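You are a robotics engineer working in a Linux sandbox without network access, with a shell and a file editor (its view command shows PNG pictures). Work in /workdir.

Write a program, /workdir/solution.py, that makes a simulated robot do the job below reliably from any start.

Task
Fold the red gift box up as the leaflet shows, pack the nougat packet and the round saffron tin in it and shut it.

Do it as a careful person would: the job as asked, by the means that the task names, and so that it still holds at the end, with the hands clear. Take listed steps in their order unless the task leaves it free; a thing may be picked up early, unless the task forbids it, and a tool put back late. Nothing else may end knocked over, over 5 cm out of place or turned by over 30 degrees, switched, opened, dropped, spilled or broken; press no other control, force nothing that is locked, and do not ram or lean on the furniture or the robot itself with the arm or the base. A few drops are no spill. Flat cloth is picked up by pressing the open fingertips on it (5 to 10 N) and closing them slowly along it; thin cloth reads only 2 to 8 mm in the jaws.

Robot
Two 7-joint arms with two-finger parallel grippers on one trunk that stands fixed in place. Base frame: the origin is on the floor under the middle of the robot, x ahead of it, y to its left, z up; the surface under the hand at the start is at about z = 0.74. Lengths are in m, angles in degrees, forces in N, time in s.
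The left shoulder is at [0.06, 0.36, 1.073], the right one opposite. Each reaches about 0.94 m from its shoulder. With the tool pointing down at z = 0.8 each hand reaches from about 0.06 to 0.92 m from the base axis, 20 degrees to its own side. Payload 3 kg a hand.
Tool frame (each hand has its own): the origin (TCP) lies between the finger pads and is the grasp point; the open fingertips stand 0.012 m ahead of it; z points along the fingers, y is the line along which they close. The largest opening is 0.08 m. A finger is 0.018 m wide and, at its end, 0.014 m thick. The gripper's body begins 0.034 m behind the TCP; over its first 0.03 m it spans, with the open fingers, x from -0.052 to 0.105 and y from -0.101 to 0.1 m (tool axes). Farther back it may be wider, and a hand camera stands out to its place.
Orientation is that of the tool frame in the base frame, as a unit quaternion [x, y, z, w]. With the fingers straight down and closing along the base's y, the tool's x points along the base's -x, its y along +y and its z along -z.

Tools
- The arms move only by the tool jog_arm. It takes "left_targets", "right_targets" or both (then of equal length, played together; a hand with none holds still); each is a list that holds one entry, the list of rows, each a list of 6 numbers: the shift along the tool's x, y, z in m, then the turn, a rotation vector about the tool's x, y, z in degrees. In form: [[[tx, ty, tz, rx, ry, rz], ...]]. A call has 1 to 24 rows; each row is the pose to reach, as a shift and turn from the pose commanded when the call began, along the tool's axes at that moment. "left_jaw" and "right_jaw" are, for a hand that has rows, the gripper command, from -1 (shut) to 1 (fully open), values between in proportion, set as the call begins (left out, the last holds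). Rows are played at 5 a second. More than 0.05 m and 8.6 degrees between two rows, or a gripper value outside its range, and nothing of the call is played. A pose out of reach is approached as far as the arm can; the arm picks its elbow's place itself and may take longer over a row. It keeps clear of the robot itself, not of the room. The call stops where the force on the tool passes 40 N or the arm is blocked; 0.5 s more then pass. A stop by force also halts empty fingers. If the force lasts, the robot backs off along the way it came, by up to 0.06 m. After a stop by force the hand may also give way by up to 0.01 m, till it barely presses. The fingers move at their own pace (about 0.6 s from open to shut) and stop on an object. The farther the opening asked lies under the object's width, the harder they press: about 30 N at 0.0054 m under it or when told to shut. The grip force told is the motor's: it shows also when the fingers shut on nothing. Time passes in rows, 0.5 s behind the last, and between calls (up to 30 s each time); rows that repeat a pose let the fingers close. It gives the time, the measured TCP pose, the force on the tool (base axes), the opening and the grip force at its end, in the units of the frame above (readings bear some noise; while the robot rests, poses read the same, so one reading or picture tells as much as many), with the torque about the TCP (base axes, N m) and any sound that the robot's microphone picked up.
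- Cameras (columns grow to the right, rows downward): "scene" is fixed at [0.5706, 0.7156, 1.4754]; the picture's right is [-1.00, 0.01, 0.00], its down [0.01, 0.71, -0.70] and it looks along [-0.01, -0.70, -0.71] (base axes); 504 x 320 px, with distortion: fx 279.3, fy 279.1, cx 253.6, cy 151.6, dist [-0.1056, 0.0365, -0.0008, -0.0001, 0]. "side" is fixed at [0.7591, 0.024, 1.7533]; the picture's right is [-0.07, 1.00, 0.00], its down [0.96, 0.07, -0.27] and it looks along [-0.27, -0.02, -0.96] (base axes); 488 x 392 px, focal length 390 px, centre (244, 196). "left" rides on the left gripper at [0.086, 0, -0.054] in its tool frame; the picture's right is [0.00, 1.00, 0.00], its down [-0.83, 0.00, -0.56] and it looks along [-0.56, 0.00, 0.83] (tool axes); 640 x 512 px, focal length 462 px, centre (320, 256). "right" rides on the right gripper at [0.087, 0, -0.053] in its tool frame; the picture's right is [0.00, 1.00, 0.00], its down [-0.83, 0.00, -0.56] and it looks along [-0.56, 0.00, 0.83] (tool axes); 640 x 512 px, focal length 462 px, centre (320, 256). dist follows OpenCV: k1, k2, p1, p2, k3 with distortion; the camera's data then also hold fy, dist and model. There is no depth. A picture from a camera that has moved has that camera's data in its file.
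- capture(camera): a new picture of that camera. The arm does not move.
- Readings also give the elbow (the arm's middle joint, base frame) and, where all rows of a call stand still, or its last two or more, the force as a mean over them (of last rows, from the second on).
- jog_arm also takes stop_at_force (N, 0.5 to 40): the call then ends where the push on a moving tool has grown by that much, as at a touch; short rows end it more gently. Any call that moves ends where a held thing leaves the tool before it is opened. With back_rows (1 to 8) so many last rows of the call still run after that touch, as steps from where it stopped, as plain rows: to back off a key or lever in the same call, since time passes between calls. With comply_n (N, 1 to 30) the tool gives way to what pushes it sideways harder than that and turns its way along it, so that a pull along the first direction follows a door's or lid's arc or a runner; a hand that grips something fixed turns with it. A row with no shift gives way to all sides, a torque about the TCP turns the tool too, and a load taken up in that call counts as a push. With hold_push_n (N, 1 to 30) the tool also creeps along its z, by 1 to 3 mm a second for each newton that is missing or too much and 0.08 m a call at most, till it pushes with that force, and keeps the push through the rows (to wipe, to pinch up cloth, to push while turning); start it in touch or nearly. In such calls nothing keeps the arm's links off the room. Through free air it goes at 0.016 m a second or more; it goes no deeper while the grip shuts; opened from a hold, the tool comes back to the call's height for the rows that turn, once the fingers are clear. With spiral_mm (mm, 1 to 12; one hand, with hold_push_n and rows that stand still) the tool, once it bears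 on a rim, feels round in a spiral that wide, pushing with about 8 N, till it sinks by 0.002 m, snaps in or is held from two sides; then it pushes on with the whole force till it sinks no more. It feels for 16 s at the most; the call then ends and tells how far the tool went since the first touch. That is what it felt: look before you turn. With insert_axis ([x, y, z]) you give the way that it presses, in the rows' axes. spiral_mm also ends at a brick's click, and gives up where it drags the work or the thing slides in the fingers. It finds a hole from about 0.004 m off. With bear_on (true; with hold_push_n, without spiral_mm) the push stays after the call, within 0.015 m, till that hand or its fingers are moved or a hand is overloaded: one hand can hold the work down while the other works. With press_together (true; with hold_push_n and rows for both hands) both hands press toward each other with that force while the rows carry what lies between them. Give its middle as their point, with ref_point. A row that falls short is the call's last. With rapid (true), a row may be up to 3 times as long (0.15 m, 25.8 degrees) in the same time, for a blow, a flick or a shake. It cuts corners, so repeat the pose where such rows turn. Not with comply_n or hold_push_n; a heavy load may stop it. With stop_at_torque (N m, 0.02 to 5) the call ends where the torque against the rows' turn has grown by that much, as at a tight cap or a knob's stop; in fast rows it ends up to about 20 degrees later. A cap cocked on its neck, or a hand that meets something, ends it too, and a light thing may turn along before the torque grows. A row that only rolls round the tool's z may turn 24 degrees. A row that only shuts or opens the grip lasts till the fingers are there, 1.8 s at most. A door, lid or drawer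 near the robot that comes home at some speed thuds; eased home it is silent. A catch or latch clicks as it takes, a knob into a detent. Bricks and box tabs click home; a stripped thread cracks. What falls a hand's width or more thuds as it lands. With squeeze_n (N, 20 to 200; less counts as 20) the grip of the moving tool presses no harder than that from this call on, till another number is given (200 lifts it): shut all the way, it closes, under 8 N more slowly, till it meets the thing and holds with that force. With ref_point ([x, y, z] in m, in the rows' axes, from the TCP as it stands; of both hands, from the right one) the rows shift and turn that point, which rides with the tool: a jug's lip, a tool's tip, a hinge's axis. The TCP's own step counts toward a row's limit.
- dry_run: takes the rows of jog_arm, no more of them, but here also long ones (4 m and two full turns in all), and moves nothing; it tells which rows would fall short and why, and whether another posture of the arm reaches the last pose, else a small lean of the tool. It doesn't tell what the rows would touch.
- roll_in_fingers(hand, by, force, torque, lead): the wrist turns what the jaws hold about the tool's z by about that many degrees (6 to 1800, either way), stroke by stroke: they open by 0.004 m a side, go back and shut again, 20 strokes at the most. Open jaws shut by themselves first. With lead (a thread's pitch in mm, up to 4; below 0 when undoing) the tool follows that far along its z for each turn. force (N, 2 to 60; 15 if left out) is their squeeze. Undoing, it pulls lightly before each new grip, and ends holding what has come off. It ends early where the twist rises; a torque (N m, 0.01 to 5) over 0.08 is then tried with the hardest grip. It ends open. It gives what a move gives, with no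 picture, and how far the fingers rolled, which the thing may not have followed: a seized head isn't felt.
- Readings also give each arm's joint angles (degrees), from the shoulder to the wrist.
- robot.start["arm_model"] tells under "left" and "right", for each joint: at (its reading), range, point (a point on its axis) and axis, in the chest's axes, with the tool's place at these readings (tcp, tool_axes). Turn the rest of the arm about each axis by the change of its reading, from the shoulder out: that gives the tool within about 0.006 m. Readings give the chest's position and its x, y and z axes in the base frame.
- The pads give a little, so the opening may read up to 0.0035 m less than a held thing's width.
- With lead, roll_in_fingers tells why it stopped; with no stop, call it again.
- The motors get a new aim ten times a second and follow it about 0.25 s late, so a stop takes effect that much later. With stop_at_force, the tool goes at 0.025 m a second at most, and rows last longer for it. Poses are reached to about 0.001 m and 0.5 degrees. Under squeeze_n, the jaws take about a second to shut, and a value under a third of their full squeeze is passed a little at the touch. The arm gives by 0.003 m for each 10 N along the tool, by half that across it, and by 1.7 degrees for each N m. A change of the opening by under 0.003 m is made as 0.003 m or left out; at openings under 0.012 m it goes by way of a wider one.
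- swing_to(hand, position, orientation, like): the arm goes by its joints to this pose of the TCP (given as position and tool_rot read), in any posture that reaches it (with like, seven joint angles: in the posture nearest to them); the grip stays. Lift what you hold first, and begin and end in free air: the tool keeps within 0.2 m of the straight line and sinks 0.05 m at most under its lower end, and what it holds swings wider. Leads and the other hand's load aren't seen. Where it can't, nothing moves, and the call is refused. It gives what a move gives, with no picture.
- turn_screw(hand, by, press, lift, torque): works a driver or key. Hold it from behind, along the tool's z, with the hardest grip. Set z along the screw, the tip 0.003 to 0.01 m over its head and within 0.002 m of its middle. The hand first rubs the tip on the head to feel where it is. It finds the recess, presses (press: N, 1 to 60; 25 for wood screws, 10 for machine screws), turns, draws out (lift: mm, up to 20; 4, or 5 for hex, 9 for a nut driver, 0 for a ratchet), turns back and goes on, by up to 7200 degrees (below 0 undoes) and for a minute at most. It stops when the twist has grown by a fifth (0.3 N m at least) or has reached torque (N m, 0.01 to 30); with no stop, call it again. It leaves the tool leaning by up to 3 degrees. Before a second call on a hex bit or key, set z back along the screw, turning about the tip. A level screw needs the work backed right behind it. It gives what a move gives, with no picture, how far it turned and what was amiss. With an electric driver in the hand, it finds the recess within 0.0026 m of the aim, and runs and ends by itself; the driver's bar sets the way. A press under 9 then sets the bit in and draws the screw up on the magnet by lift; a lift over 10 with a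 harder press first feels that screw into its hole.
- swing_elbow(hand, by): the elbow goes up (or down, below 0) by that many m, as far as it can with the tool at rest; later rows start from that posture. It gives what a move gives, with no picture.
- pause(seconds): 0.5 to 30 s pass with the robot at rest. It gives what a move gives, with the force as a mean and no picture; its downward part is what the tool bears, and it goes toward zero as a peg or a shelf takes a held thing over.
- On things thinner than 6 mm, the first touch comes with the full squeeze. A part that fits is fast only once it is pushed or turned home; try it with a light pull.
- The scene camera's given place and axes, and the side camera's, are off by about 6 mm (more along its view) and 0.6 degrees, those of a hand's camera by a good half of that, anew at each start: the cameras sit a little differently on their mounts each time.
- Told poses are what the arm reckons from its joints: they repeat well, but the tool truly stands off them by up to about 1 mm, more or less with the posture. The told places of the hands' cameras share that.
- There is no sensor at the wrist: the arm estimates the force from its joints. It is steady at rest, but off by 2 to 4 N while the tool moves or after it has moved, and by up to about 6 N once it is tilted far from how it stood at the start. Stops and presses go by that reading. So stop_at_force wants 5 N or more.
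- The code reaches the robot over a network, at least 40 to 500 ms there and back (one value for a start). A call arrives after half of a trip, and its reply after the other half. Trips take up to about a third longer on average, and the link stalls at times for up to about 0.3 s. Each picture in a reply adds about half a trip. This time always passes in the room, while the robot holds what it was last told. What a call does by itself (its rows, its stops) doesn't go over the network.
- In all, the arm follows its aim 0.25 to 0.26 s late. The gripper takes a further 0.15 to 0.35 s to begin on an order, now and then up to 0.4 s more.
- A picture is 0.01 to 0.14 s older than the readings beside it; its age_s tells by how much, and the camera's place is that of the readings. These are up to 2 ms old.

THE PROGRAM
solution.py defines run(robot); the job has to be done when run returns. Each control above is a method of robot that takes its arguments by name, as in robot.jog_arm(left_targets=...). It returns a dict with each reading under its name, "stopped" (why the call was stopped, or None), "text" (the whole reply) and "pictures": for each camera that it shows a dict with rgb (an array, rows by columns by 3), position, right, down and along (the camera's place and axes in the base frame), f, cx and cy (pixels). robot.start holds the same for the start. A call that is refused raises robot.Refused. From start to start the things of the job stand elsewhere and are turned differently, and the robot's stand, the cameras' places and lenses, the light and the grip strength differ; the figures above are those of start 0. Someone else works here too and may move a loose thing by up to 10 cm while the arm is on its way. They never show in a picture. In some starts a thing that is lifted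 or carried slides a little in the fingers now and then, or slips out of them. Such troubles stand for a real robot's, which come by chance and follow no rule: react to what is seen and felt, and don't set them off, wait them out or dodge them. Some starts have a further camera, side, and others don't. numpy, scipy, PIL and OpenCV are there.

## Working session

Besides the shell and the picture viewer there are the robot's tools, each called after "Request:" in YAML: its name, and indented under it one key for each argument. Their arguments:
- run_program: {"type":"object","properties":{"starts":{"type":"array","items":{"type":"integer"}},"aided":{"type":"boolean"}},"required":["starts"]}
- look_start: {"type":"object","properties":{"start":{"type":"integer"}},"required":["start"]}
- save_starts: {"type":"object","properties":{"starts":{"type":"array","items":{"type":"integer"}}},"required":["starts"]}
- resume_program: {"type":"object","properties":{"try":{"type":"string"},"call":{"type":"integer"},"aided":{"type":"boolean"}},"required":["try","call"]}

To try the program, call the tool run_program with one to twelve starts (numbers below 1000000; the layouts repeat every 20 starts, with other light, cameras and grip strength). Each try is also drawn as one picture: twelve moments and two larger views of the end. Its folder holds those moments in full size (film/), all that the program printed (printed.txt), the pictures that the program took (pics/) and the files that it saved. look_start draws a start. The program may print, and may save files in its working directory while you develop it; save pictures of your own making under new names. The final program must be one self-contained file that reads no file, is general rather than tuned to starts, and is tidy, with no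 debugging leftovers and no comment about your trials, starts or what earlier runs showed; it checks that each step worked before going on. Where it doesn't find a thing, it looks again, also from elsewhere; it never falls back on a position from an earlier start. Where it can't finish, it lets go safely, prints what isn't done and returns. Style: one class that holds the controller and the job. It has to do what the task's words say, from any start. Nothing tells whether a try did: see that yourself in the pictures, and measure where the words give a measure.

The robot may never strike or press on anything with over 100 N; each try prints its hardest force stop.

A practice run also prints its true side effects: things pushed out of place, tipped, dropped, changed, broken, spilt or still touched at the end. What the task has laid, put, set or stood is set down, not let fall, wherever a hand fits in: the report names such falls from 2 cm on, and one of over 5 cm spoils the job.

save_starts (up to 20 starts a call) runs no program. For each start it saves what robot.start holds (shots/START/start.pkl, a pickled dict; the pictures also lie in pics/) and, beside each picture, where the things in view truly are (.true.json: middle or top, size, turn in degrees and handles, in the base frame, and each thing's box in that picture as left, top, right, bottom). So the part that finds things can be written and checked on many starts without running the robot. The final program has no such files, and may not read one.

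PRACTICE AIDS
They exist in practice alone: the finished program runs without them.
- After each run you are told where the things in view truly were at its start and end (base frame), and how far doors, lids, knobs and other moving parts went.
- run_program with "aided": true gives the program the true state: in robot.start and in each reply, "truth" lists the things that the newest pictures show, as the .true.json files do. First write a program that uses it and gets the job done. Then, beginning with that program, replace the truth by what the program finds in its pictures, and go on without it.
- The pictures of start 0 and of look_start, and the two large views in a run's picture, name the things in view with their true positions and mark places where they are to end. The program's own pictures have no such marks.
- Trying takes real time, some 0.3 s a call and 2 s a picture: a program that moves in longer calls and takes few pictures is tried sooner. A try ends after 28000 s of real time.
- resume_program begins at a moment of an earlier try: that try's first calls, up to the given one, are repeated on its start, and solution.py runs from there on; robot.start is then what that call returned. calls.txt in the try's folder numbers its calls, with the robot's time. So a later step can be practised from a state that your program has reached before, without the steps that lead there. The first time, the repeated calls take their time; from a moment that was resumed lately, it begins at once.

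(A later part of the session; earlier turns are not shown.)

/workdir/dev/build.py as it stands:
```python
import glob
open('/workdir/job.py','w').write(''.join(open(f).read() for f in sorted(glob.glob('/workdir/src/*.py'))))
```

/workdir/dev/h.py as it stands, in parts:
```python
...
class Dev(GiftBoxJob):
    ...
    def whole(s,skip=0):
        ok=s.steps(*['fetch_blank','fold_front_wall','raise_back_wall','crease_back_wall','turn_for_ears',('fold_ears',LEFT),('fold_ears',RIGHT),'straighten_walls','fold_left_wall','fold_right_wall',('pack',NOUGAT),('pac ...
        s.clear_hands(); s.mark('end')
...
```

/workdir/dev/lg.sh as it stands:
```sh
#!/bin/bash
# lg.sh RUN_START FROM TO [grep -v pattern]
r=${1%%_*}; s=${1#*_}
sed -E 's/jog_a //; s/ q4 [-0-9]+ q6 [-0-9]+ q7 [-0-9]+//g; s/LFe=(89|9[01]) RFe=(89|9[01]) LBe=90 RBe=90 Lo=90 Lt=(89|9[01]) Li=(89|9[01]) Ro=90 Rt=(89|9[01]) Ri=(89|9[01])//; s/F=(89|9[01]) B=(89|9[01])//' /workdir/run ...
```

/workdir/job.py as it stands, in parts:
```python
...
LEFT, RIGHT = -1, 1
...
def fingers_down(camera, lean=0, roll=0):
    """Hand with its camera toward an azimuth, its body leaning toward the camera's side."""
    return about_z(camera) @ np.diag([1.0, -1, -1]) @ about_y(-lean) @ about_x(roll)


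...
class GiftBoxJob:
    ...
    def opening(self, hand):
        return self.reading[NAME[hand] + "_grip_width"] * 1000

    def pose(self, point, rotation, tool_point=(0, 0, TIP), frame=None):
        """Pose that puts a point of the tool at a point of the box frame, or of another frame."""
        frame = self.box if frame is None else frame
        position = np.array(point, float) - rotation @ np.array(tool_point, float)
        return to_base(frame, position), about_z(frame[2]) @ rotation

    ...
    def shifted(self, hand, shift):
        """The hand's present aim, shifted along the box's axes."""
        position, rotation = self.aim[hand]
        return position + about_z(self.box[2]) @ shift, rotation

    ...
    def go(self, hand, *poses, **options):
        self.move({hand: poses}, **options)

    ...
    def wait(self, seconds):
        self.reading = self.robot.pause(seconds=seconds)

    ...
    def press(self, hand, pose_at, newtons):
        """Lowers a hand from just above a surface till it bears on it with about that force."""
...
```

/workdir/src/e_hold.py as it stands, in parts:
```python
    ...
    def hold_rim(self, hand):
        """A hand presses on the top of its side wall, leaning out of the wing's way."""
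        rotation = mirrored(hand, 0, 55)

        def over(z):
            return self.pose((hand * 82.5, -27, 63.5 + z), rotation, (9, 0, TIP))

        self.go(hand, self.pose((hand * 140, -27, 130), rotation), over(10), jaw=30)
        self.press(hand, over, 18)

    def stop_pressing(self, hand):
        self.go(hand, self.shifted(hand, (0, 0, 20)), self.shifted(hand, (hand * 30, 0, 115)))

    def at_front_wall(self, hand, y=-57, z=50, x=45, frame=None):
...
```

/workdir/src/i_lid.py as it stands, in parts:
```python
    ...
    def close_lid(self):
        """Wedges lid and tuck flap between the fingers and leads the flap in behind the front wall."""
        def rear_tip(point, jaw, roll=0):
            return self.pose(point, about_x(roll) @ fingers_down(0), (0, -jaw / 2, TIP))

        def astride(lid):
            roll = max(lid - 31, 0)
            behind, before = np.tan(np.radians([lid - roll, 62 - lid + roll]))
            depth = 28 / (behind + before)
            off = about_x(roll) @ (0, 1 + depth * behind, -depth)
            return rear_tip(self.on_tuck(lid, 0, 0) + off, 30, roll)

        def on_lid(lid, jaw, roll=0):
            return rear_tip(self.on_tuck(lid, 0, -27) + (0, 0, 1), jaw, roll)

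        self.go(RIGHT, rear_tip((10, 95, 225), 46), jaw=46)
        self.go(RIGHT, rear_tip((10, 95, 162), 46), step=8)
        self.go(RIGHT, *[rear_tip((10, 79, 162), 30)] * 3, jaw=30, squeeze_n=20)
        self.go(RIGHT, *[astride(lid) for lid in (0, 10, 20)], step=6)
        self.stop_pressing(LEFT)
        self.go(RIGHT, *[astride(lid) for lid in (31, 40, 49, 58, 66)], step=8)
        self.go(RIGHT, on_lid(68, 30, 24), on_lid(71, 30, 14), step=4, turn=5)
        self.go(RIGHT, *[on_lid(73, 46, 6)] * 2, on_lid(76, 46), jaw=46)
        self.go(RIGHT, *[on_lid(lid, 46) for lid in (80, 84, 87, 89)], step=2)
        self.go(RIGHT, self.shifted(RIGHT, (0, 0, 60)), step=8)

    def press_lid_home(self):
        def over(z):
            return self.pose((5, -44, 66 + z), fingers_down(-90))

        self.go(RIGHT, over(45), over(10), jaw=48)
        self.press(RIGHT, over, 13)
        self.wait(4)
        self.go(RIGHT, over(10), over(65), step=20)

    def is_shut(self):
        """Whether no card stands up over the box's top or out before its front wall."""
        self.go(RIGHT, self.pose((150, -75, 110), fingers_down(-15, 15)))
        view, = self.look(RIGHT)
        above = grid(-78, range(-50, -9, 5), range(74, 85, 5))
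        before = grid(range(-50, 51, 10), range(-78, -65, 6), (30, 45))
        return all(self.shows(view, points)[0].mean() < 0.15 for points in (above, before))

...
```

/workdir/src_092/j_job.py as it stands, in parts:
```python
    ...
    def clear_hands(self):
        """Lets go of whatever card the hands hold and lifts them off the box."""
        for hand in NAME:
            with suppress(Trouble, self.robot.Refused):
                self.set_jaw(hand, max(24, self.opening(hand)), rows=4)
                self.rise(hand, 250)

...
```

Request:
resume_program:
  try: "092_start16"
  call: 433
  aided: true

```text
start 16: the program ran to its end; ended at 941 s after 129 calls; force stops 1, the hardest at 40 N; side effects: none; picture: runs/093_start16/film.png
truly, at the start (base frame, m): red gift box middle [0.565, 0.16, 0.741], turned -143.0 degrees; nougat packet middle [0.543, -0.199, 0.759], turned 14.0 degrees; red gift box inside top [0.567, 0.157, 0.742], turned -143.0 degrees; round saffron tin middle [0.572, -0.292, 0.758], turned 26.0 degrees; gift board middle [0.557, -0.242, 0.744], turned 18.0 degrees; red gift box front wall middle [0.513, 0.229, 0.741], turned to 0.0 degrees (shut 90.0, open 0.0); red gift box left front ear middle [0.6, 0.293, 0.741], turned to -0.0 degrees (shut 90.0, open 0.0); red gift box right front ear middle [0.427, 0.163, 0.741], turned to -0.0 degrees (shut 90.0, open 0.0); red gift box left outer wall middle [0.658, 0.23, 0.741], turned to -0.0 degrees (shut 90.0, open 0.0); red gift box right outer wall middle [0.471, 0.089, 0.741], turned to -0.0 degrees (shut 90.0, open 0.0); red gift box left wall top middle [0.685, 0.25, 0.741], turned to 0.0 degrees (shut 90.0, open 0.0); red gift box back wall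 middle [0.617, 0.09, 0.741], turned to -0.0 degrees (shut 90.0, open 0.0); red gift box right wall top middle [0.445, 0.069, 0.741], turned to 0.0 degrees (shut 90.0, open 0.0); red gift box right lid wing middle [0.589, -0.04, 0.741], turned to 0.0 degrees (shut 90.0, open 0.0); red gift box left inner wall middle [0.711, 0.27, 0.741], turned to 0.0 degrees (shut 90.0, open 0.0); red gift box left back ear middle [0.703, 0.157, 0.741], turned to 0.0 degrees (shut 90.0, open 0.0)
truly, at the end (base frame, m): red gift box middle [0.478, 0.182, 0.741], turned -156.0 degrees; nougat packet middle [0.521, 0.202, 0.752], turned -73.0 degrees; red gift box inside top [0.48, 0.178, 0.742], turned -156.0 degrees; round saffron tin middle [0.462, 0.198, 0.751], turned -49.0 degrees; red gift box tuck flap middle [0.457, 0.228, 0.818], turned to 104.4 degrees (shut 90.0, open 0.0); red gift box right wall top middle [0.401, 0.148, 0.803], turned to 88.8 degrees (shut 90.0, open 0.0); red gift box right lid wing middle [0.406, 0.157, 0.803], turned to 94.3 degrees (shut 90.0, open 0.0); red gift box lid middle [0.48, 0.178, 0.824], turned to 65.9 degrees (shut 90.0, open 0.0); red gift box right back ear middle [0.414, 0.12, 0.77], turned to 89.5 degrees (shut 90.0, open 0.0); red gift box left lid wing middle [0.547, 0.219, 0.803], turned to 89.1 degrees (shut 90.0, open 0.0); red gift box right outer wall middle [0.399, 0.147, 0.772], turned to 89.6 degrees (shut 90.0, open 0.0); red gift box right inner wall middle [0.404, 0.149, 0.773], turned to 90.6 degrees (shut 90.0, open 0.0); red gift box left wall top middle [0.554, 0.216, 0.803], turned to 88.3 degrees (shut 90.0, open 0.0); red gift box front wall middle [0.455, 0.234, 0.772], turned to 89.3 degrees (shut 90.0,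 open 0.0); red gift box back wall middle [0.5, 0.131, 0.772], turned to 91.1 degrees (shut 90.0, open 0.0); red gift box left front ear middle [0.541, 0.245, 0.771], turned to 89.5 degrees (shut 90.0, open 0.0)
truly, parts that move: red gift box front wall turns from 90 (shut) to 0 (open) degrees: 0 at the start, 0 to 140.8 on the way, 89.3 at the end; red gift box left front ear turns from 90 (shut) to 0 (open) degrees: -0 at the start, -6 to 160.6 on the way, 89.5 at the end; red gift box right front ear turns from 90 (shut) to 0 (open) degrees: -0 at the start, -6 to 170.1 on the way, 89.5 at the end; red gift box left outer wall turns from 90 (shut) to 0 (open) degrees: -0 at the start, -0.4 to 90.5 on the way, 89.9 at the end; red gift box right outer wall turns from 90 (shut) to 0 (open) degrees: -0 at the start, -7 to 90.5 on the way, 89.6 at the end; red gift box left wall top turns from 90 (shut) to 0 (open) degrees: 0 at the start, -0.3 to 91.2 on the way, 88.3 at the end; red gift box back wall turns from 90 (shut) to 0 (open) degrees: -0 at the start, -0 to 149.5 on the way, 91.1 at the end; red gift box right wall top turns from 90 (shut) to 0 (open) degrees: 0 at the start, -0.4 to 90 on the way, 88.8 at the end
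TROUBLE shut_box the lid does not stay shut
== 562 t940 end [+32 -9 -65] F=89 B=91 lid=66 tuck=104 LFe=90 RFe=90 LBe=90 RBe=90 Lo=90 Lt=88 Li=90 Ro=90 Rt=89 Ri=91 Lw=89 Rw=94 nou[11 34 12] rou[ 17 -25  11]
```

```bash
cd /workdir; W=200 dev/lg.sh 93_16 451 562 | sed -E 's/nou\[[^]]*\](tilt[0-9]+)? rou\[[^]]*\](tilt[0-9]+)?//; s/LFe.*Ri=[0-9]+//'
```

```text
#451 bare:428 left shows card 0.00 mat 1.00 edge 0.00
#452 hold_rim:606 l p[-88 -27 88] F[-2 0 0] w30
#453 press:276 l p[-88 -27 79] F[-3 -1 18] w30
#454 release_front:630 r p[170 -71 130] F[0 2 0] w28
#455 fold_wing:1010 r p[241 -20 158] F[0 -2 0] w48 [+1 -1 +0] tuck=3 Lw=91 
#456 swing set_elbow:270 r p[240 -20 158] F[0 0 0] w48
#457 fold_wing:1012 r p[129 107 121] F[0 0 0] w48
#458 fold_wing:1013 r p[70 54 121] F[1 -2 0] w48 [+1 -1 +0] lid=-3 tuck=3 Lw=91 Rw=128 
#459 fold_wing:1016 r p[69 40 121] F[0 0 0] w32 [+1 -1 +0] tuck=3 Lw=91 Rw=127 
#460 fold_wing:1016 r p[69 45 121] F[-1 -2 -2] w21 [+1 -1 +0] tuck=3 Lw=91 Rw=139 
#461 fold_wing:1016 r p[69 51 121] F[-1 -2 -1] w10 [+1 -1 +0] tuck=3 Lw=91 Rw=161 
#462 pause fold_wing:1017
#463 fold_wing:1018 r p[115 46 131] F[-2 0 1] w40 [+1 -1 +0] tuck=3 Lw=91 Rw=94 
#464 fold_wing:1019 r p[180 20 177] F[-1 0 0] w40
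#465 wing_folded:1022 r p[153 -40 252] F[-1 0 0] w40
#466 pause bare:428
#467 bare:428 right shows card 0.00 mat 1.00 edge 0.00
#468 fold_tuck:1052 r p[175 20 282] F[0 -1 0] w59
#469 fold_tuck:1052 r p[10 57 259] F[0 -1 1] w59
#470 fold_tuck:1052 r p[10 56 209] F[1 0 0] w59
#471 fold_tuck:1054 r p[10 56 209] F[0 -1 0] w20
#472 fold_tuck:1054 r p[10 56 209] F[0 -1 0] w20
#473 fold_tuck:1055 r p[10 56 209] F[-1 -1 1] w2 [+1 -1 +0] Lw=91 Rw=94 
#474 fold_tuck:1055 r p[10 57 209] F[-1 -1 1] w2
#475 fold_tuck:1055 r p[10 57 209] F[-1 -1 1] w2
#476 fold_tuck:1055 r p[10 57 209] F[-1 -1 1] w2
#477 fold_tuck:1058 r p[10 56 208] F[1 1 1] w2 [+1 -1 +0] tuck=10 Lw=91 Rw=94 
#478 fold_tuck:1058 r p[11 56 207] F[0 0 1] w2 [+1 -1 +0] lid=-4 tuck=20 Lw=91 Rw=94 
#479 fold_tuck:1058 r p[11 57 205] F[-2 0 1] w2 [+1 -1 +0] F=90 B=88 lid=-5 tuck=29 Lw=91 Rw=94 
#480 fold_tuck:1058 r p[10 58 202] F[-3 -1 0] w2 [+1 -1 +0] F=90 B=87 lid=-7 tuck=39 Lw=91 Rw=94 
#481 fold_tuck:1058 r p[10 59 199] F[0 -1 3] w2 [+1 -1 +0] F=90 B=87 lid=-9 tuck=49 Lw=91 Rw=94 
#482 fold_tuck:1058 r p[10 59 199] F[0 -2 3] w2
#483 fold_tuck:1058 r p[10 59 199] F[0 -1 3] w2
#484 fold_tuck:1058 r p[10 59 199] F[0 -1 3] w2
#485 fold_tuck:1058 r p[10 59 199] F[0 -1 3] w2
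#486 fold_tuck:1058 r p[10 59 199] F[0 -1 3] w2
#487 fold_tuck:1058 r p[10 59 199] F[0 -1 3] w2
#488 fold_tuck:1058 r p[10 59 199] F[0 -1 3] w2
#489 fold_tuck:1058 r p[10 59 199] F[0 -1 3] w2
#490 fold_tuck:1058 r p[10 59 199] F[0 -1 3] w2
#491 fold_tuck:1059 r p[10 59 199] F[0 -1 -1] w80 [+1 -1 +0] tuck=13 Lw=91 Rw=94 
#492 fold_tuck:1059 r p[10 59 198] F[0 -1 -1] w80
#493 fold_tuck:1059 r p[10 59 198] F[0 -1 -1] w80
#494 fold_tuck:1059 r p[10 60 204] F[0 -1 0] w80
#495 fold_tuck:1060 r p[10 79 187] F[0 -1 4] w80 [+1 -1 +0] F=90 B=88 lid=-10 tuck=38 Lw=91 Rw=94 
#496 fold_tuck:1060 r p[9 76 180] F[-1 -1 4] w80 [+1 -1 +0] F=90 B=87 lid=-12 tuck=53 Lw=91 Rw=94 
#497 fold_tuck:1060 r p[10 78 167] F[1 -2 4] w80 [+1 -1 +0] F=90 B=86 lid=-17 tuck=73 Lw=91 Rw=94 
#498 fold_tuck:1060 r p[10 78 150] F[1 1 3] w80 [+1 -1 +0] F=90 B=86 lid=-20 tuck=93 Lw=91 Rw=94 
#499 fold_tuck:1060 r p[10 80 135] F[0 0 3] w80 [+1 -1 +0] F=90 B=87 lid=-13 tuck=106 Lw=91 Rw=94 
#500 fold_tuck:1060 r p[10 91 133] F[2 1 7] w80 [+1 -1 +0] F=90 B=88 lid=-16 tuck=122 Lw=91 Rw=94 
#501 pause fold_tuck:1062 [+1 -1 +0] F=90 B=88 lid=-16 tuck=122 Lw=91 Rw=94 
#502 fold_tuck:1063 r p[10 71 137] F[0 3 4] w80 [+1 -1 +0] lid=-11 tuck=102 Lw=91 Rw=94 
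#503 fold_tuck:1063 r p[11 61 155] F[-1 0 0] w80 [+1 -1 +0] lid=-5 tuck=79 Lw=91 Rw=94 
#504 fold_tuck:1063 r p[10 60 220] F[1 2 0] w80 [+1 -1 +0] lid=-5 tuck=57 Lw=91 Rw=94 
#505 tuck_folded:1067 r p[10 70 247] F[0 0 -1] w56
#506 pause tuck_folded:1069
#507 tuck_folded:1069 right shows card 1.00 mat 0.00 edge 0.00
#508 close_lid:1087 r p[11 72 237] F[0 0 1] w46
#509 close_lid:1088 r p[10 72 175] F[-1 0 6] w46 [+1 -1 +0] lid=-6 tuck=123 Lw=91 Rw=94 
#510 close_lid:1089 r p[10 64 175] F[-1 1 2] w30 [+1 -1 +0] lid=-6 tuck=125 Lw=91 Rw=94 
#511 close_lid:1089 r p[10 64 175] F[-1 1 2] w30
#512 close_lid:1089 r p[10 64 175] F[-1 1 2] w30
#513 close_lid:1090 r p[10 42 171] F[-1 0 1] w30 [+1 -1 +0] tuck=119 Lw=91 Rw=94 
#514 close_lid:1090 r p[10 26 165] F[1 1 0] w30 [+1 -1 +0] lid=7 tuck=119 Lw=91 Rw=94 
#515 close_lid:1090 r p[10 13 157] F[1 2 4] w30 [+1 -1 +0] lid=16 tuck=119 Lw=91 Rw=94 
#516 stop_pressing:610 l p[-117 -27 189] F[-2 1 0] w30 [-5 -21 -8] lid=4 tuck=136 Lw=91 Rw=94 
#517 close_lid:1092 r p[10 0 147] F[1 2 3] w30 [-5 -21 -8] lid=14 tuck=140 Lw=91 Rw=94 
#518 close_lid:1092 r p[10 -13 136] F[-1 0 3] w30 [-4 -21 -8] lid=24 tuck=143 Lw=91 Rw=94 
#519 close_lid:1092 r p[9 -23 125] F[0 0 3] w30 [-4 -21 -8] lid=33 tuck=146 Lw=91 Rw=94 
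#520 close_lid:1092 r p[10 -31 112] F[1 1 1] w30 [-4 -21 -8] lid=44 tuck=147 Lw=91 Rw=94 
#521 close_lid:1092 r p[10 -38 99] F[1 -1 3] w30 [-3 -21 -8] lid=55 tuck=148 Lw=91 Rw=94 
#522 close_lid:1093 r p[10 -39 100] F[2 0 2] w31 [-3 -22 -8] lid=57 tuck=146 Lw=91 Rw=94 
#523 close_lid:1093 r p[10 -40 100] F[2 -1 4] w30 [-3 -23 -8] lid=60 tuck=162 Lw=91 Rw=94 
#524 close_lid:1094 r p[10 -47 99] F[0 1 3] w46 [-3 -27 -9] lid=61 tuck=137 Lw=91 Rw=94 
#525 close_lid:1094 r p[10 -47 99] F[0 2 3] w46 [-3 -27 -9] lid=61 tuck=136 Lw=91 Rw=94 
#526 close_lid:1094 r p[9 -46 100] F[2 -1 6] w46 [-4 -27 -9] lid=62 tuck=153 Lw=91 Rw=94 
#527 close_lid:1095 r p[9 -48 97] F[4 -2 12] w46 [-4 -27 -9] lid=66 tuck=172 Lw=91 Rw=94 
#528 close_lid:1095 r p[9 -48 95] F[6 -4 19] w46 [-4 -27 -9] lid=68 tuck=172 Lw=91 Rw=94 
#529 close_lid:1095 r p[8 -47 93] F[7 -4 23] w46 [-4 -27 -9] lid=70 tuck=172 Lw=91 Rw=94 
#530 close_lid:1095 r p[8 -47 92] F[9 -5 27] w46 [-4 -27 -9] lid=71 tuck=172 Lw=91 Rw=94 
#531 close_lid:1096 r p[10 -50 138] F[1 0 -1] w46 [-3 -32 -9] lid=41 tuck=102 Lw=91 Rw=94 
#532 press_lid_home:1102 r p[5 -43 89] F[1 1 3] w48 [+32 -9 -65] lid=79 tuck=102 Lw=89 Rw=94 
#533 press:276 r p[5 -44 75] F[0 -1 5] w48 [+32 -9 -65] lid=90 tuck=96 Lw=88 Rw=94 
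#534 press:276 r p[5 -44 73] F[2 -1 10] w48 [+32 -9 -65] lid=91 tuck=95 Lw=88 Rw=94 
#535 press:276 r p[4 -44 73] F[3 -1 14] w48 [+32 -9 -65] lid=91 tuck=95 Lw=88 Rw=94 
#536 pause press_lid_home:1104
#537 press_lid_home:1105 r p[5 -44 143] F[-1 0 -1] w48 [+32 -9 -65] lid=63 tuck=105 Lw=88 Rw=94 
#538 is_shut:1109 r p[152 -76 122] F[-1 -1 1] w48
#539 pause is_shut:1110
#540 is_shut:1110 right shows card 0.67 mat 0.00 edge 0.33
#541 press_lid_home:1102 r p[4 -44 88] F[1 -1 0] w48 [+32 -9 -65] lid=80 tuck=101  Lw=89 Rw=94 
#542 press:276 r p[5 -44 75] F[0 -2 3] w48 [+32 -9 -65] lid=90 tuck=96  Lw=89 Rw=94 
#543 press:276 r p[5 -44 73] F[3 -2 10] w48 [+32 -9 -65] lid=91 tuck=95  Lw=89 Rw=94 
#544 press:276 r p[5 -44 73] F[3 -3 12] w48
#545 pause press_lid_home:1104
#546 press_lid_home:1105 r p[5 -44 143] F[1 -1 0] w48 [+32 -9 -65] lid=65 tuck=105  Lw=89 Rw=94 
#547 is_shut:1109 r p[152 -76 122] F[0 1 0] w48
#548 pause is_shut:1110
#549 is_shut:1110 right shows card 0.67 mat 0.00 edge 0.33
#550 press_lid_home:1102 r p[5 -44 89] F[-1 1 3] w48 [+32 -9 -65] lid=79 tuck=101  Lw=89 Rw=94 
#551 press:276 r p[5 -44 74] F[-1 0 3] w48 [+32 -9 -65] lid=91 tuck=95  Lw=89 Rw=94 
#552 press:276 r p[4 -44 73] F[1 -3 11] w48
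#553 press:276 r p[4 -44 73] F[2 -4 15] w48
#554 pause press_lid_home:1104
#555 press_lid_home:1105 r p[5 -44 143] F[1 0 2] w48 [+32 -9 -65] lid=66 tuck=104  Lw=89 Rw=94 
#556 is_shut:1109 r p[152 -75 122] F[-1 0 2] w48
#557 pause is_shut:1110
#558 is_shut:1110 right shows card 0.67 mat 0.00 edge 0.33 TROUBLE shut_box the lid does not stay shut
#559 clear_hands:1137 l p[-117 -27 189] F[-1 1 0] w30
#560 rise:292 l p[-117 -27 250] F[-2 1 -1] w30
#561 clear_hands:1137 r p[152 -75 122] F[-1 0 2] w48
#562 rise:292 r p[153 -76 250] F[1 1 -1] w48
```

```bash
cd /workdir; cat > tmp/ed.py <<'E'
def sub(f,a,b):
    s=open('/workdir/src/'+f).read(); assert s.count(a)==1,(f,a,s.count(a)); open('/workdir/src/'+f,'w').write(s.replace(a,b))
def between(f,a,b,new):
    s=open('/workdir/src/'+f).read(); i=s.index(a); j=s.index(b,i) if b else len(s); open('/workdir/src/'+f,'w').write(s[:i]+new+s[j:])
E
PYTHONPATH=tmp python - <<'E'
from ed import *
sub('e_hold.py','''        self.go(hand, self.shifted(hand, (0, 0, 20)), self.shifted(hand, (hand * 30, 0, 115)))
''','''        self.go(hand, *[self.shifted(hand, (hand * x, 0, z))
                        for x, z in ((0, 12), (0, 12), (25, 25), (30, 115))])
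''')
sub('i_lid.py','''        self.go(RIGHT, rear_tip((10, 95, 225), 46), jaw=46)
        self.go(RIGHT, rear_tip((10, 95, 162), 46), step=8)
        self.go(RIGHT, *[rear_tip((10, 79, 162), 30)] * 3, jaw=30, squeeze_n=20)
''','''        self.go(RIGHT, rear_tip((10, 95, 225), 46, -12), jaw=46)
        self.go(RIGHT, rear_tip((10, 95, 162), 46, -12), step=8)
        self.go(RIGHT, *[rear_tip((10, 77, 162), 30, -12)] * 3, jaw=30, squeeze_n=20)
''')
between('i_lid.py','    def press_lid_home','    def is_shut','''    def press_lid_home(self):
        def over(z):
            return self.pose((10, -36, 64 + z), fingers_down(0))

        self.go(RIGHT, over(70), over(10), jaw=0, step=15)
        self.press(RIGHT, over, 13)
        self.wait(4)
        self.go(RIGHT, over(10), over(65), step=20)

''')
E
python dev/build.py; cat > solution.py <<'E'
import sys; sys.path.insert(0,"/workdir")
from dev.h import *
def run(robot):
    d=Dev(robot,resume=(92,16,433)); d.fine=('close_lid',); d.whole(skip=12)
E
cat > dev/l2.sh <<'E'
#!/bin/bash
W=${W:-260} /workdir/dev/lg.sh "$@" | sed -E 's/nou\[[^]]*\](tilt[0-9]+)? ?//; s/rou\[[^]]*\](tilt[0-9]+)?//; s/LFe=[0-9]+ RFe=[0-9]+ LBe=[0-9]+ RBe=[0-9]+ Lo=[0-9]+ Lt=[0-9]+ Li=[0-9]+ Ro=[0-9]+ Rt=[0-9]+ Ri=[0-9]+//; s/ +/ /g' | cut -c1-160
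E
chmod +x dev/l2.sh
```

```text
(no output)
```

Request:
resume_program:
  try: "092_start16"
  call: 433
  aided: true

```text
start 16: the program ran to its end; ended at 851 s after 63 calls; force stops 1, the hardest at 45 N; side effects: gift box lid is still touched; gift box flap is still touched; picture: runs/094_start16/film.png
truly, at the start (base frame, m): red gift box middle [0.565, 0.16, 0.741], turned -143.0 degrees; nougat packet middle [0.543, -0.199, 0.759], turned 14.0 degrees; red gift box inside top [0.567, 0.157, 0.742], turned -143.0 degrees; round saffron tin middle [0.572, -0.292, 0.758], turned 26.0 degrees; gift board middle [0.557, -0.242, 0.744], turned 18.0 degrees; red gift box front wall middle [0.513, 0.229, 0.741], turned to 0.0 degrees (shut 90.0, open 0.0); red gift box left front ear middle [0.6, 0.293, 0.741], turned to -0.0 degrees (shut 90.0, open 0.0); red gift box right front ear middle [0.427, 0.163, 0.741], turned to -0.0 degrees (shut 90.0, open 0.0); red gift box left outer wall middle [0.658, 0.23, 0.741], turned to -0.0 degrees (shut 90.0, open 0.0); red gift box right outer wall middle [0.471, 0.089, 0.741], turned to -0.0 degrees (shut 90.0, open 0.0); red gift box left wall top middle [0.685, 0.25, 0.741], turned to 0.0 degrees (shut 90.0, open 0.0); red gift box back wall middle [0.617, 0.09, 0.741], turned to -0.0 degrees (shut 90.0, open 0.0); red gift box right wall top middle [0.445, 0.069, 0.741], turned to 0.0 degrees (shut 90.0, open 0.0); red gift box right lid wing middle [0.589, -0.04, 0.741], turned to 0.0 degrees (shut 90.0, open 0.0); red gift box left inner wall middle [0.711, 0.27, 0.741], turned to 0.0 degrees (shut 90.0, open 0.0); red gift box left back ear middle [0.703, 0.157, 0.741],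 turned to 0.0 degrees (shut 90.0, open 0.0)
truly, at the end (base frame, m): red gift box middle [0.459, 0.212, 0.844], turned -92.0 degrees; nougat packet middle [0.467, 0.252, 0.857], turned -3.0 degrees; red gift box inside top [0.462, 0.212, 0.846], turned -92.0 degrees; round saffron tin middle [0.427, 0.203, 0.844], turned 18.0 degrees; red gift box tuck flap middle [0.458, 0.218, 0.999], turned to 156.2 degrees (shut 90.0, open 0.0); red gift box lid middle [0.476, 0.216, 0.975], turned to -2.8 degrees (shut 90.0, open 0.0); red gift box left lid wing middle [0.458, 0.302, 0.967], turned to 71.6 degrees (shut 90.0, open 0.0); red gift box right lid wing middle [0.451, 0.141, 0.972], turned to 93.9 degrees (shut 90.0, open 0.0); red gift box left wall top middle [0.441, 0.299, 0.899], turned to 96.7 degrees (shut 90.0, open 0.0); red gift box back wall middle [0.501, 0.212, 0.893], turned to 88.9 degrees (shut 90.0, open 0.0); red gift box right wall top middle [0.434, 0.132, 0.906], turned to 88.8 degrees (shut 90.0, open 0.0); red gift box left outer wall middle [0.452, 0.3, 0.87], turned to 89.6 degrees (shut 90.0, open 0.0); red gift box left inner wall middle [0.452, 0.295, 0.87], turned to 83.6 degrees (shut 90.0, open 0.0); red gift box right back ear middle [0.475, 0.13, 0.886], turned to 89.5 degrees (shut 90.0, open 0.0); red gift box right inner wall middle [0.445, 0.133, 0.877], turned to 90.5 degrees (shut 90.0, open 0.0); red gift box right outer wall middle [0.445, 0.128, 0.877], turned to 89.6 degrees (shut 90.0, open 0.0)
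truly, parts that move: red gift box front wall turns from 90 (shut) to 0 (open) degrees: 0 at the start, 0 to 90.3 on the way, 90.1 at the end; red gift box left front ear turns from 90 (shut) to 0 (open) degrees: -0 at the start, -0 to 89.5 on the way, 89.5 at the end; red gift box right front ear turns from 90 (shut) to 0 (open) degrees: -0 at the start, -0 to 89.5 on the way, 89.5 at the end; red gift box left outer wall turns from 90 (shut) to 0 (open) degrees: -0 at the start, -0 to 89.8 on the way, 89.6 at the end; red gift box right outer wall turns from 90 (shut) to 0 (open) degrees: -0 at the start, -0 to 89.6 on the way, 89.6 at the end; red gift box left wall top turns from 90 (shut) to 0 (open) degrees: 0 at the start, 0 to 98.1 on the way, 96.7 at the end; red gift box back wall turns from 90 (shut) to 0 (open) degrees: -0 at the start, -0 to 91.3 on the way, 88.9 at the end; red gift box right wall top turns from 90 (shut) to 0 (open) degrees: 0 at the start, 0 to 88.9 on the way, 88.8 at the end
STOP 492 ['close_lid:1093', 'shut_box:1118'] stopped in row 2 (right hand): the force on the tool passed its limit at 45 N (the reading
TROUBLE shut_box stopped in row 2 (right hand): the force on the tool passed its limit at 45 N (the readings are from after the stop); the commanded pose is now the measured one
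== 496 t851 end [+3 -28 -1 tilt20] F=90 B=89 lid=-3 tuck=156 LFe=90 RFe=90 LBe=90 RBe=90 Lo=90 Lt=97 Li=84 Ro=90 Rt=89 Ri=90 Lw=72 Rw=94 nou[-38 -21 117]tilt20 rou[ 12 -60 104]tilt20
```

```bash
cd /workdir; dev/l2.sh 94_16 468 562
```

```text
#468 fold_tuck:1053 r p[9 57 208] F[-1 1 0] w60
#469 fold_tuck:1055 r p[10 57 209] F[0 0 0] w21
#470 fold_tuck:1056 r p[10 56 209] F[-1 -1 3] w2 [+1 -1 +0] Lw=90 Rw=94 
#471 fold_tuck:1059 r p[9 59 199] F[2 -2 2] w2 [+1 -1 +0] F=90 B=87 lid=-8 tuck=49 Lw=90 Rw=94 
#472 fold_tuck:1060 r p[10 60 204] F[0 0 0] w80 [+1 -0 +0] tuck=10 Lw=90 Rw=94 
#473 fold_tuck:1061 r p[10 90 130] F[2 -2 3] w80 [+1 -0 +0] F=90 B=86 lid=-20 tuck=123 Lw=90 Rw=94 
#474 pause fold_tuck:1063 [+1 -0 +0] F=90 B=86 lid=-19 tuck=124 Lw=90 Rw=94 
#475 fold_tuck:1064 r p[9 61 220] F[0 -1 1] w80 [+1 -0 +0] lid=-6 tuck=64 Lw=90 Rw=94 
#476 tuck_folded:1068 r p[10 70 247] F[-1 -1 0] w56
#477 pause tuck_folded:1070
#478 tuck_folded:1070 right shows card 1.00 mat 0.00 edge 0.00
#479 close_lid:1088 r p[9 75 242] F[0 -1 2] w46
#480 close_lid:1089 r p[10 75 179] F[-2 -1 2] w46 [+1 -0 +0] lid=-8 tuck=99 Lw=90 Rw=94 
#481 close_lid:1090 r p[10 66 177] F[-2 2 2] w30 [+1 -0 +0] lid=-7 tuck=108 Lw=90 Rw=94 
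#482 close_lid:1090 r p[10 66 177] F[-2 2 2] w30
#483 close_lid:1090 r p[10 66 177] F[-2 2 2] w30
#484 close_lid:1091 r p[10 43 172] F[2 2 2] w30 [+1 -0 +0] tuck=118 Lw=90 Rw=94 
#485 close_lid:1091 r p[10 27 165] F[0 1 1] w30 [+1 -0 +0] lid=8 tuck=119 Lw=90 Rw=94 
#486 close_lid:1091 r p[10 13 157] F[-1 1 3] w30 [+1 -0 +0] lid=17 tuck=119 Lw=90 Rw=94 
#487 stop_pressing:610 l p[-117 -27 189] F[-2 1 1] w30 [+0 -15 -2] lid=7 tuck=130 Lw=72 Rw=94 
#488 close_lid:1093 r p[10 0 146] F[-1 2 4] w30 [+0 -15 -2] lid=18 tuck=134 Lw=72 Rw=94 
#489 close_lid:1093 r p[10 -12 137] F[-1 1 3] w30 [+1 -26 +0] lid=20 tuck=141 Lw=72 Rw=94 
#490 close_lid:1093 r p[10 -23 128] F[0 2 8] w30 [-1 -36 -1] lid=21 tuck=148 Lw=71 Rw=94 
#491 close_lid:1093 r p[9 -27 126] F[3 6 25] w32 [-1 -39 -1] lid=22 tuck=150 Lw=71 Rw=94 
#492 close_lid:1093 r p[8 -28 127] F[2 -1 6] w31 >> stopped in row 2 (right hand): the force on the tool passed its limit at 45 N (the readings are from after t
#493 clear_hands:1138 l p[-117 -27 189] F[-2 1 2] w30 [-2 -52 -1] lid=15 tuck=156 Lw=72 Rw=94 
#494 rise:292 l p[-117 -27 250] F[-1 -1 -2] w30
#495 clear_hands:1138 r p[8 -28 127] F[2 -1 7] w31
#496 rise:292 r p[7 -27 247] F[2 0 -2] w30 [+3 -28 -1 tilt20] lid=-3 tuck=156 Lw=72 Rw=94 
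```

```bash
cd /workdir; PYTHONPATH=tmp python - <<'E'
from ed import *
sub('e_hold.py','(hand * 82.5, -27, 63.5 + z)','(hand * 82.5, -30, 63.5 + z)')
sub('e_hold.py','(hand * 140, -27, 130)','(hand * 140, -30, 130)')
sub('e_hold.py','((0, 12), (0, 12), (25, 25), (30, 115))','((0, 11), (0, 11), (25, 18), (30, 115))')
sub('i_lid.py','for lid in (0, 10, 20)]','for lid in (0, 7)]')
sub('i_lid.py','for lid in (31, 40, 49, 58, 66)]','for lid in (15, 23, 31, 40, 49, 58, 66)]')
sub('j_job.py','max(24, self.opening(hand))','self.opening(hand) + 30')
E
python dev/build.py
```

```text
(no output)
```

Request:
resume_program:
  try: "092_start16"
  call: 433
  aided: true

```text
start 16: the program ran to its end; ended at 879 s after 82 calls; force stops 0; side effects: none; picture: runs/095_start16/film.png
truly, at the start (base frame, m): red gift box middle [0.565, 0.16, 0.741], turned -143.0 degrees; nougat packet middle [0.543, -0.199, 0.759], turned 14.0 degrees; red gift box inside top [0.567, 0.157, 0.742], turned -143.0 degrees; round saffron tin middle [0.572, -0.292, 0.758], turned 26.0 degrees; gift board middle [0.557, -0.242, 0.744], turned 18.0 degrees; red gift box front wall middle [0.513, 0.229, 0.741], turned to 0.0 degrees (shut 90.0, open 0.0); red gift box left front ear middle [0.6, 0.293, 0.741], turned to -0.0 degrees (shut 90.0, open 0.0); red gift box right front ear middle [0.427, 0.163, 0.741], turned to -0.0 degrees (shut 90.0, open 0.0); red gift box left outer wall middle [0.658, 0.23, 0.741], turned to -0.0 degrees (shut 90.0, open 0.0); red gift box right outer wall middle [0.471, 0.089, 0.741], turned to -0.0 degrees (shut 90.0, open 0.0); red gift box left wall top middle [0.685, 0.25, 0.741], turned to 0.0 degrees (shut 90.0, open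 0.0); red gift box back wall middle [0.617, 0.09, 0.741], turned to -0.0 degrees (shut 90.0, open 0.0); red gift box right wall top middle [0.445, 0.069, 0.741], turned to 0.0 degrees (shut 90.0, open 0.0); red gift box right lid wing middle [0.589, -0.04, 0.741], turned to 0.0 degrees (shut 90.0, open 0.0); red gift box left inner wall middle [0.711, 0.27, 0.741], turned to 0.0 degrees (shut 90.0, open 0.0); red gift box left back ear middle [0.703, 0.157, 0.741], turned to 0.0 degrees (shut 90.0, open 0.0)
truly, at the end (base frame, m): red gift box middle [0.483, 0.212, 0.741], turned -94.0 degrees; nougat packet middle [0.493, 0.24, 0.752], turned -1.0 degrees; red gift box inside top [0.487, 0.212, 0.742], turned -94.0 degrees; round saffron tin middle [0.48, 0.189, 0.751], turned 22.0 degrees; red gift box left wall top middle [0.488, 0.295, 0.803], turned to 89.4 degrees (shut 90.0, open 0.0); red gift box right wall top middle [0.478, 0.128, 0.803], turned to 88.8 degrees (shut 90.0, open 0.0); red gift box left lid wing middle [0.488, 0.288, 0.778], turned to 91.8 degrees (shut 90.0, open 0.0); red gift box left outer wall middle [0.488, 0.298, 0.772], turned to 89.6 degrees (shut 90.0, open 0.0); red gift box left inner wall middle [0.488, 0.293, 0.773], turned to 90.0 degrees (shut 90.0, open 0.0); red gift box lid middle [0.483, 0.212, 0.801], turned to 91.3 degrees (shut 90.0, open 0.0); red gift box right front ear middle [0.446, 0.13, 0.771], turned to 89.5 degrees (shut 90.0, open 0.0); red gift box right lid wing middle [0.478, 0.136, 0.778], turned to 94.2 degrees (shut 90.0, open 0.0); red gift box right outer wall middle [0.478, 0.126, 0.772], turned to 89.6 degrees (shut 90.0, open 0.0); red gift box right inner wall middle [0.478, 0.131, 0.773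], turned to 90.5 degrees (shut 90.0, open 0.0); red gift box front wall middle [0.427, 0.215, 0.772], turned to 89.4 degrees (shut 90.0, open 0.0); red gift box tuck flap middle [0.429, 0.215, 0.771], turned to 88.3 degrees (shut 90.0, open 0.0)
truly, parts that move: red gift box front wall turns from 90 (shut) to 0 (open) degrees: 0 at the start, 0 to 90.1 on the way, 89.4 at the end; red gift box left front ear turns from 90 (shut) to 0 (open) degrees: -0 at the start, -0 to 90.2 on the way, 90.2 at the end; red gift box right front ear turns from 90 (shut) to 0 (open) degrees: -0 at the start, -0 to 89.5 on the way, 89.5 at the end; red gift box left outer wall turns from 90 (shut) to 0 (open) degrees: -0 at the start, -0 to 90.4 on the way, 89.6 at the end; red gift box right outer wall turns from 90 (shut) to 0 (open) degrees: -0 at the start, -0 to 89.6 on the way, 89.6 at the end; red gift box left wall top turns from 90 (shut) to 0 (open) degrees: 0 at the start, 0 to 89.4 on the way, 89.4 at the end; red gift box back wall turns from 90 (shut) to 0 (open) degrees: -0 at the start, -0 to 91.2 on the way, 90.9 at the end; red gift box right wall top turns from 90 (shut) to 0 (open) degrees: 0 at the start, 0 to 88.9 on the way, 88.8 at the end
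== 515 t879 end [+2 -4 -3] F=89 B=91 lid=91 tuck=88 LFe=90 RFe=90 LBe=90 RBe=90 Lo=90 Lt=89 Li=90 Ro=90 Rt=89 Ri=90 Lw=92 Rw=94 nou[-26   5  12] rou[25 -7 11]
```

```bash
cd /workdir; dev/l2.sh 95_16 475 562
```

```text
#475 fold_tuck:1064 r p[10 60 220] F[1 0 -2] w80 [+1 -1 +0] lid=-6 tuck=65 Lw=92 Rw=94 
#476 tuck_folded:1068 r p[10 70 248] F[1 0 0] w56
#477 pause tuck_folded:1070
#478 tuck_folded:1070 right shows card 1.00 mat 0.00 edge 0.00
#479 close_lid:1088 r p[10 75 241] F[1 0 1] w46
#480 close_lid:1089 r p[11 75 179] F[-1 -1 3] w46 [+1 -1 +0] lid=-8 tuck=100 Lw=92 Rw=94 
#481 close_lid:1090 r p[10 66 178] F[1 0 1] w30 [+1 -1 +0] lid=-8 tuck=106 Lw=92 Rw=94 
#482 close_lid:1090 r p[10 65 178] F[-1 0 1] w30
#483 close_lid:1090 r p[10 65 178] F[-1 0 2] w30
#484 close_lid:1091 r p[10 43 172] F[0 0 1] w30 [+1 -1 +0] tuck=118 Lw=92 Rw=94 
#485 close_lid:1091 r p[10 32 167] F[1 1 0] w30 [+1 -1 +0] lid=5 tuck=119 Lw=92 Rw=94 
#486 stop_pressing:610 l p[-117 -30 188] F[-1 1 1] w30 [+1 -1 +0] lid=4 tuck=118 Lw=92 Rw=94 
#487 close_lid:1093 r p[10 20 161] F[1 2 3] w30 [+1 -1 +0] lid=12 tuck=119 Lw=92 Rw=94 
#488 close_lid:1093 r p[10 9 154] F[0 1 2] w30 [+1 -1 +0] lid=20 tuck=120 Lw=92 Rw=94 
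#489 close_lid:1093 r p[10 0 147] F[-1 0 3] w30 [+1 -1 +0] lid=28 tuck=120 Lw=92 Rw=94 
#490 close_lid:1093 r p[10 -12 137] F[1 2 2] w30 [+1 -1 +0] lid=37 tuck=121 Lw=92 Rw=94 
#491 close_lid:1093 r p[10 -22 126] F[1 0 1] w30 [+1 -1 +0] lid=46 tuck=122 Lw=92 Rw=94 
#492 close_lid:1093 r p[10 -32 112] F[1 0 1] w30 [+1 -1 +0] lid=55 tuck=121 Lw=92 Rw=94 
#493 close_lid:1093 r p[9 -37 99] F[0 0 1] w30 [+1 +1 -1] lid=64 tuck=120 Lw=92 Rw=94 
#494 close_lid:1094 r p[9 -39 100] F[0 -2 1] w30 [+1 -0 +0] lid=66 tuck=110 Lw=92 Rw=94 
#495 close_lid:1094 r p[10 -39 100] F[1 2 1] w30 [+2 +1 +0] lid=69 tuck=104 Lw=92 Rw=94 
#496 close_lid:1095 r p[10 -47 98] F[0 -1 1] w46 [+2 -4 -3] lid=71 tuck=103 Lw=92 Rw=94 
#497 close_lid:1095 r p[10 -47 98] F[0 -1 1] w46
#498 close_lid:1095 r p[10 -47 97] F[-1 0 2] w46 [+2 -4 -3] lid=73 tuck=102 Lw=92 Rw=94 
#499 close_lid:1096 r p[10 -48 91] F[0 2 3] w46 [+2 -4 -3] lid=78 tuck=100 Lw=92 Rw=94 
#500 close_lid:1096 r p[10 -49 85] F[-1 0 2] w46 [+2 -4 -3] lid=82 tuck=97 Lw=92 Rw=94 
#501 close_lid:1096 r p[10 -49 81] F[0 -1 2] w46 [+2 -4 -3] lid=85 tuck=94 Lw=92 Rw=94 
#502 close_lid:1096 r p[10 -49 78] F[1 -1 2] w46 [+2 -4 -3] lid=88 tuck=92 Lw=92 Rw=94 
#503 close_lid:1097 r p[11 -50 138] F[0 0 -1] w46
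#504 press_lid_home:1103 r p[11 -35 86] F[1 1 0] w0
#505 press:276 r p[11 -35 73] F[1 0 3] w0 [+2 -4 -3] lid=91 tuck=88 Lw=92 Rw=94 
#506 press:276 r p[11 -35 73] F[6 -1 12] w0
#507 pause press_lid_home:1105
#508 press_lid_home:1106 r p[10 -36 142] F[-1 -1 0] w0 [+2 -4 -3] lid=91 tuck=88 Lw=92 Rw=94 
#509 is_shut:1110 r p[153 -75 122] F[0 1 0] w0
#510 pause is_shut:1111
#511 is_shut:1111 right shows card 0.00 mat 0.05 edge 0.95 shows card 0.13 mat 0.50 edge 0.67
#512 clear_hands:1138 l p[-117 -30 189] F[-2 0 1] w60
#513 rise:292 l p[-117 -30 250] F[0 0 0] w60
#514 clear_hands:1138 r p[153 -75 122] F[0 0 -1] w30
#515 rise:292 r p[153 -75 251] F[-1 -1 -1] w30
```

View /workdir/runs/095_start16/film.png

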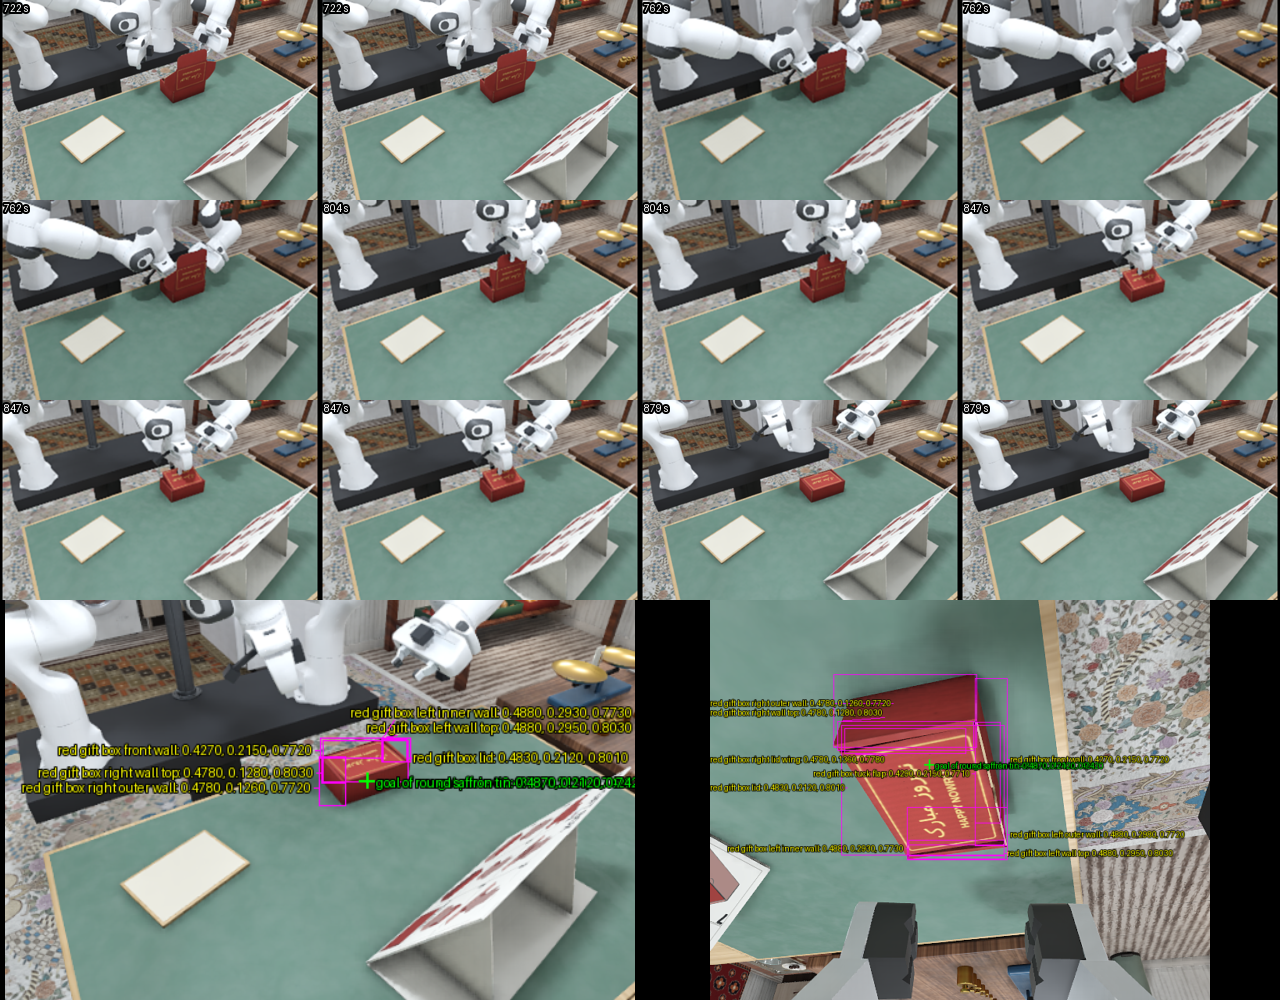

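```bash
cd /workdir; ls runs/095_start16/pics
```

```text
484_right.json
484_right.png
502_left.json
502_left.png
519_right.json
519_right.png
531_right.json
531_right.png
565_right.json
565_right.png
```

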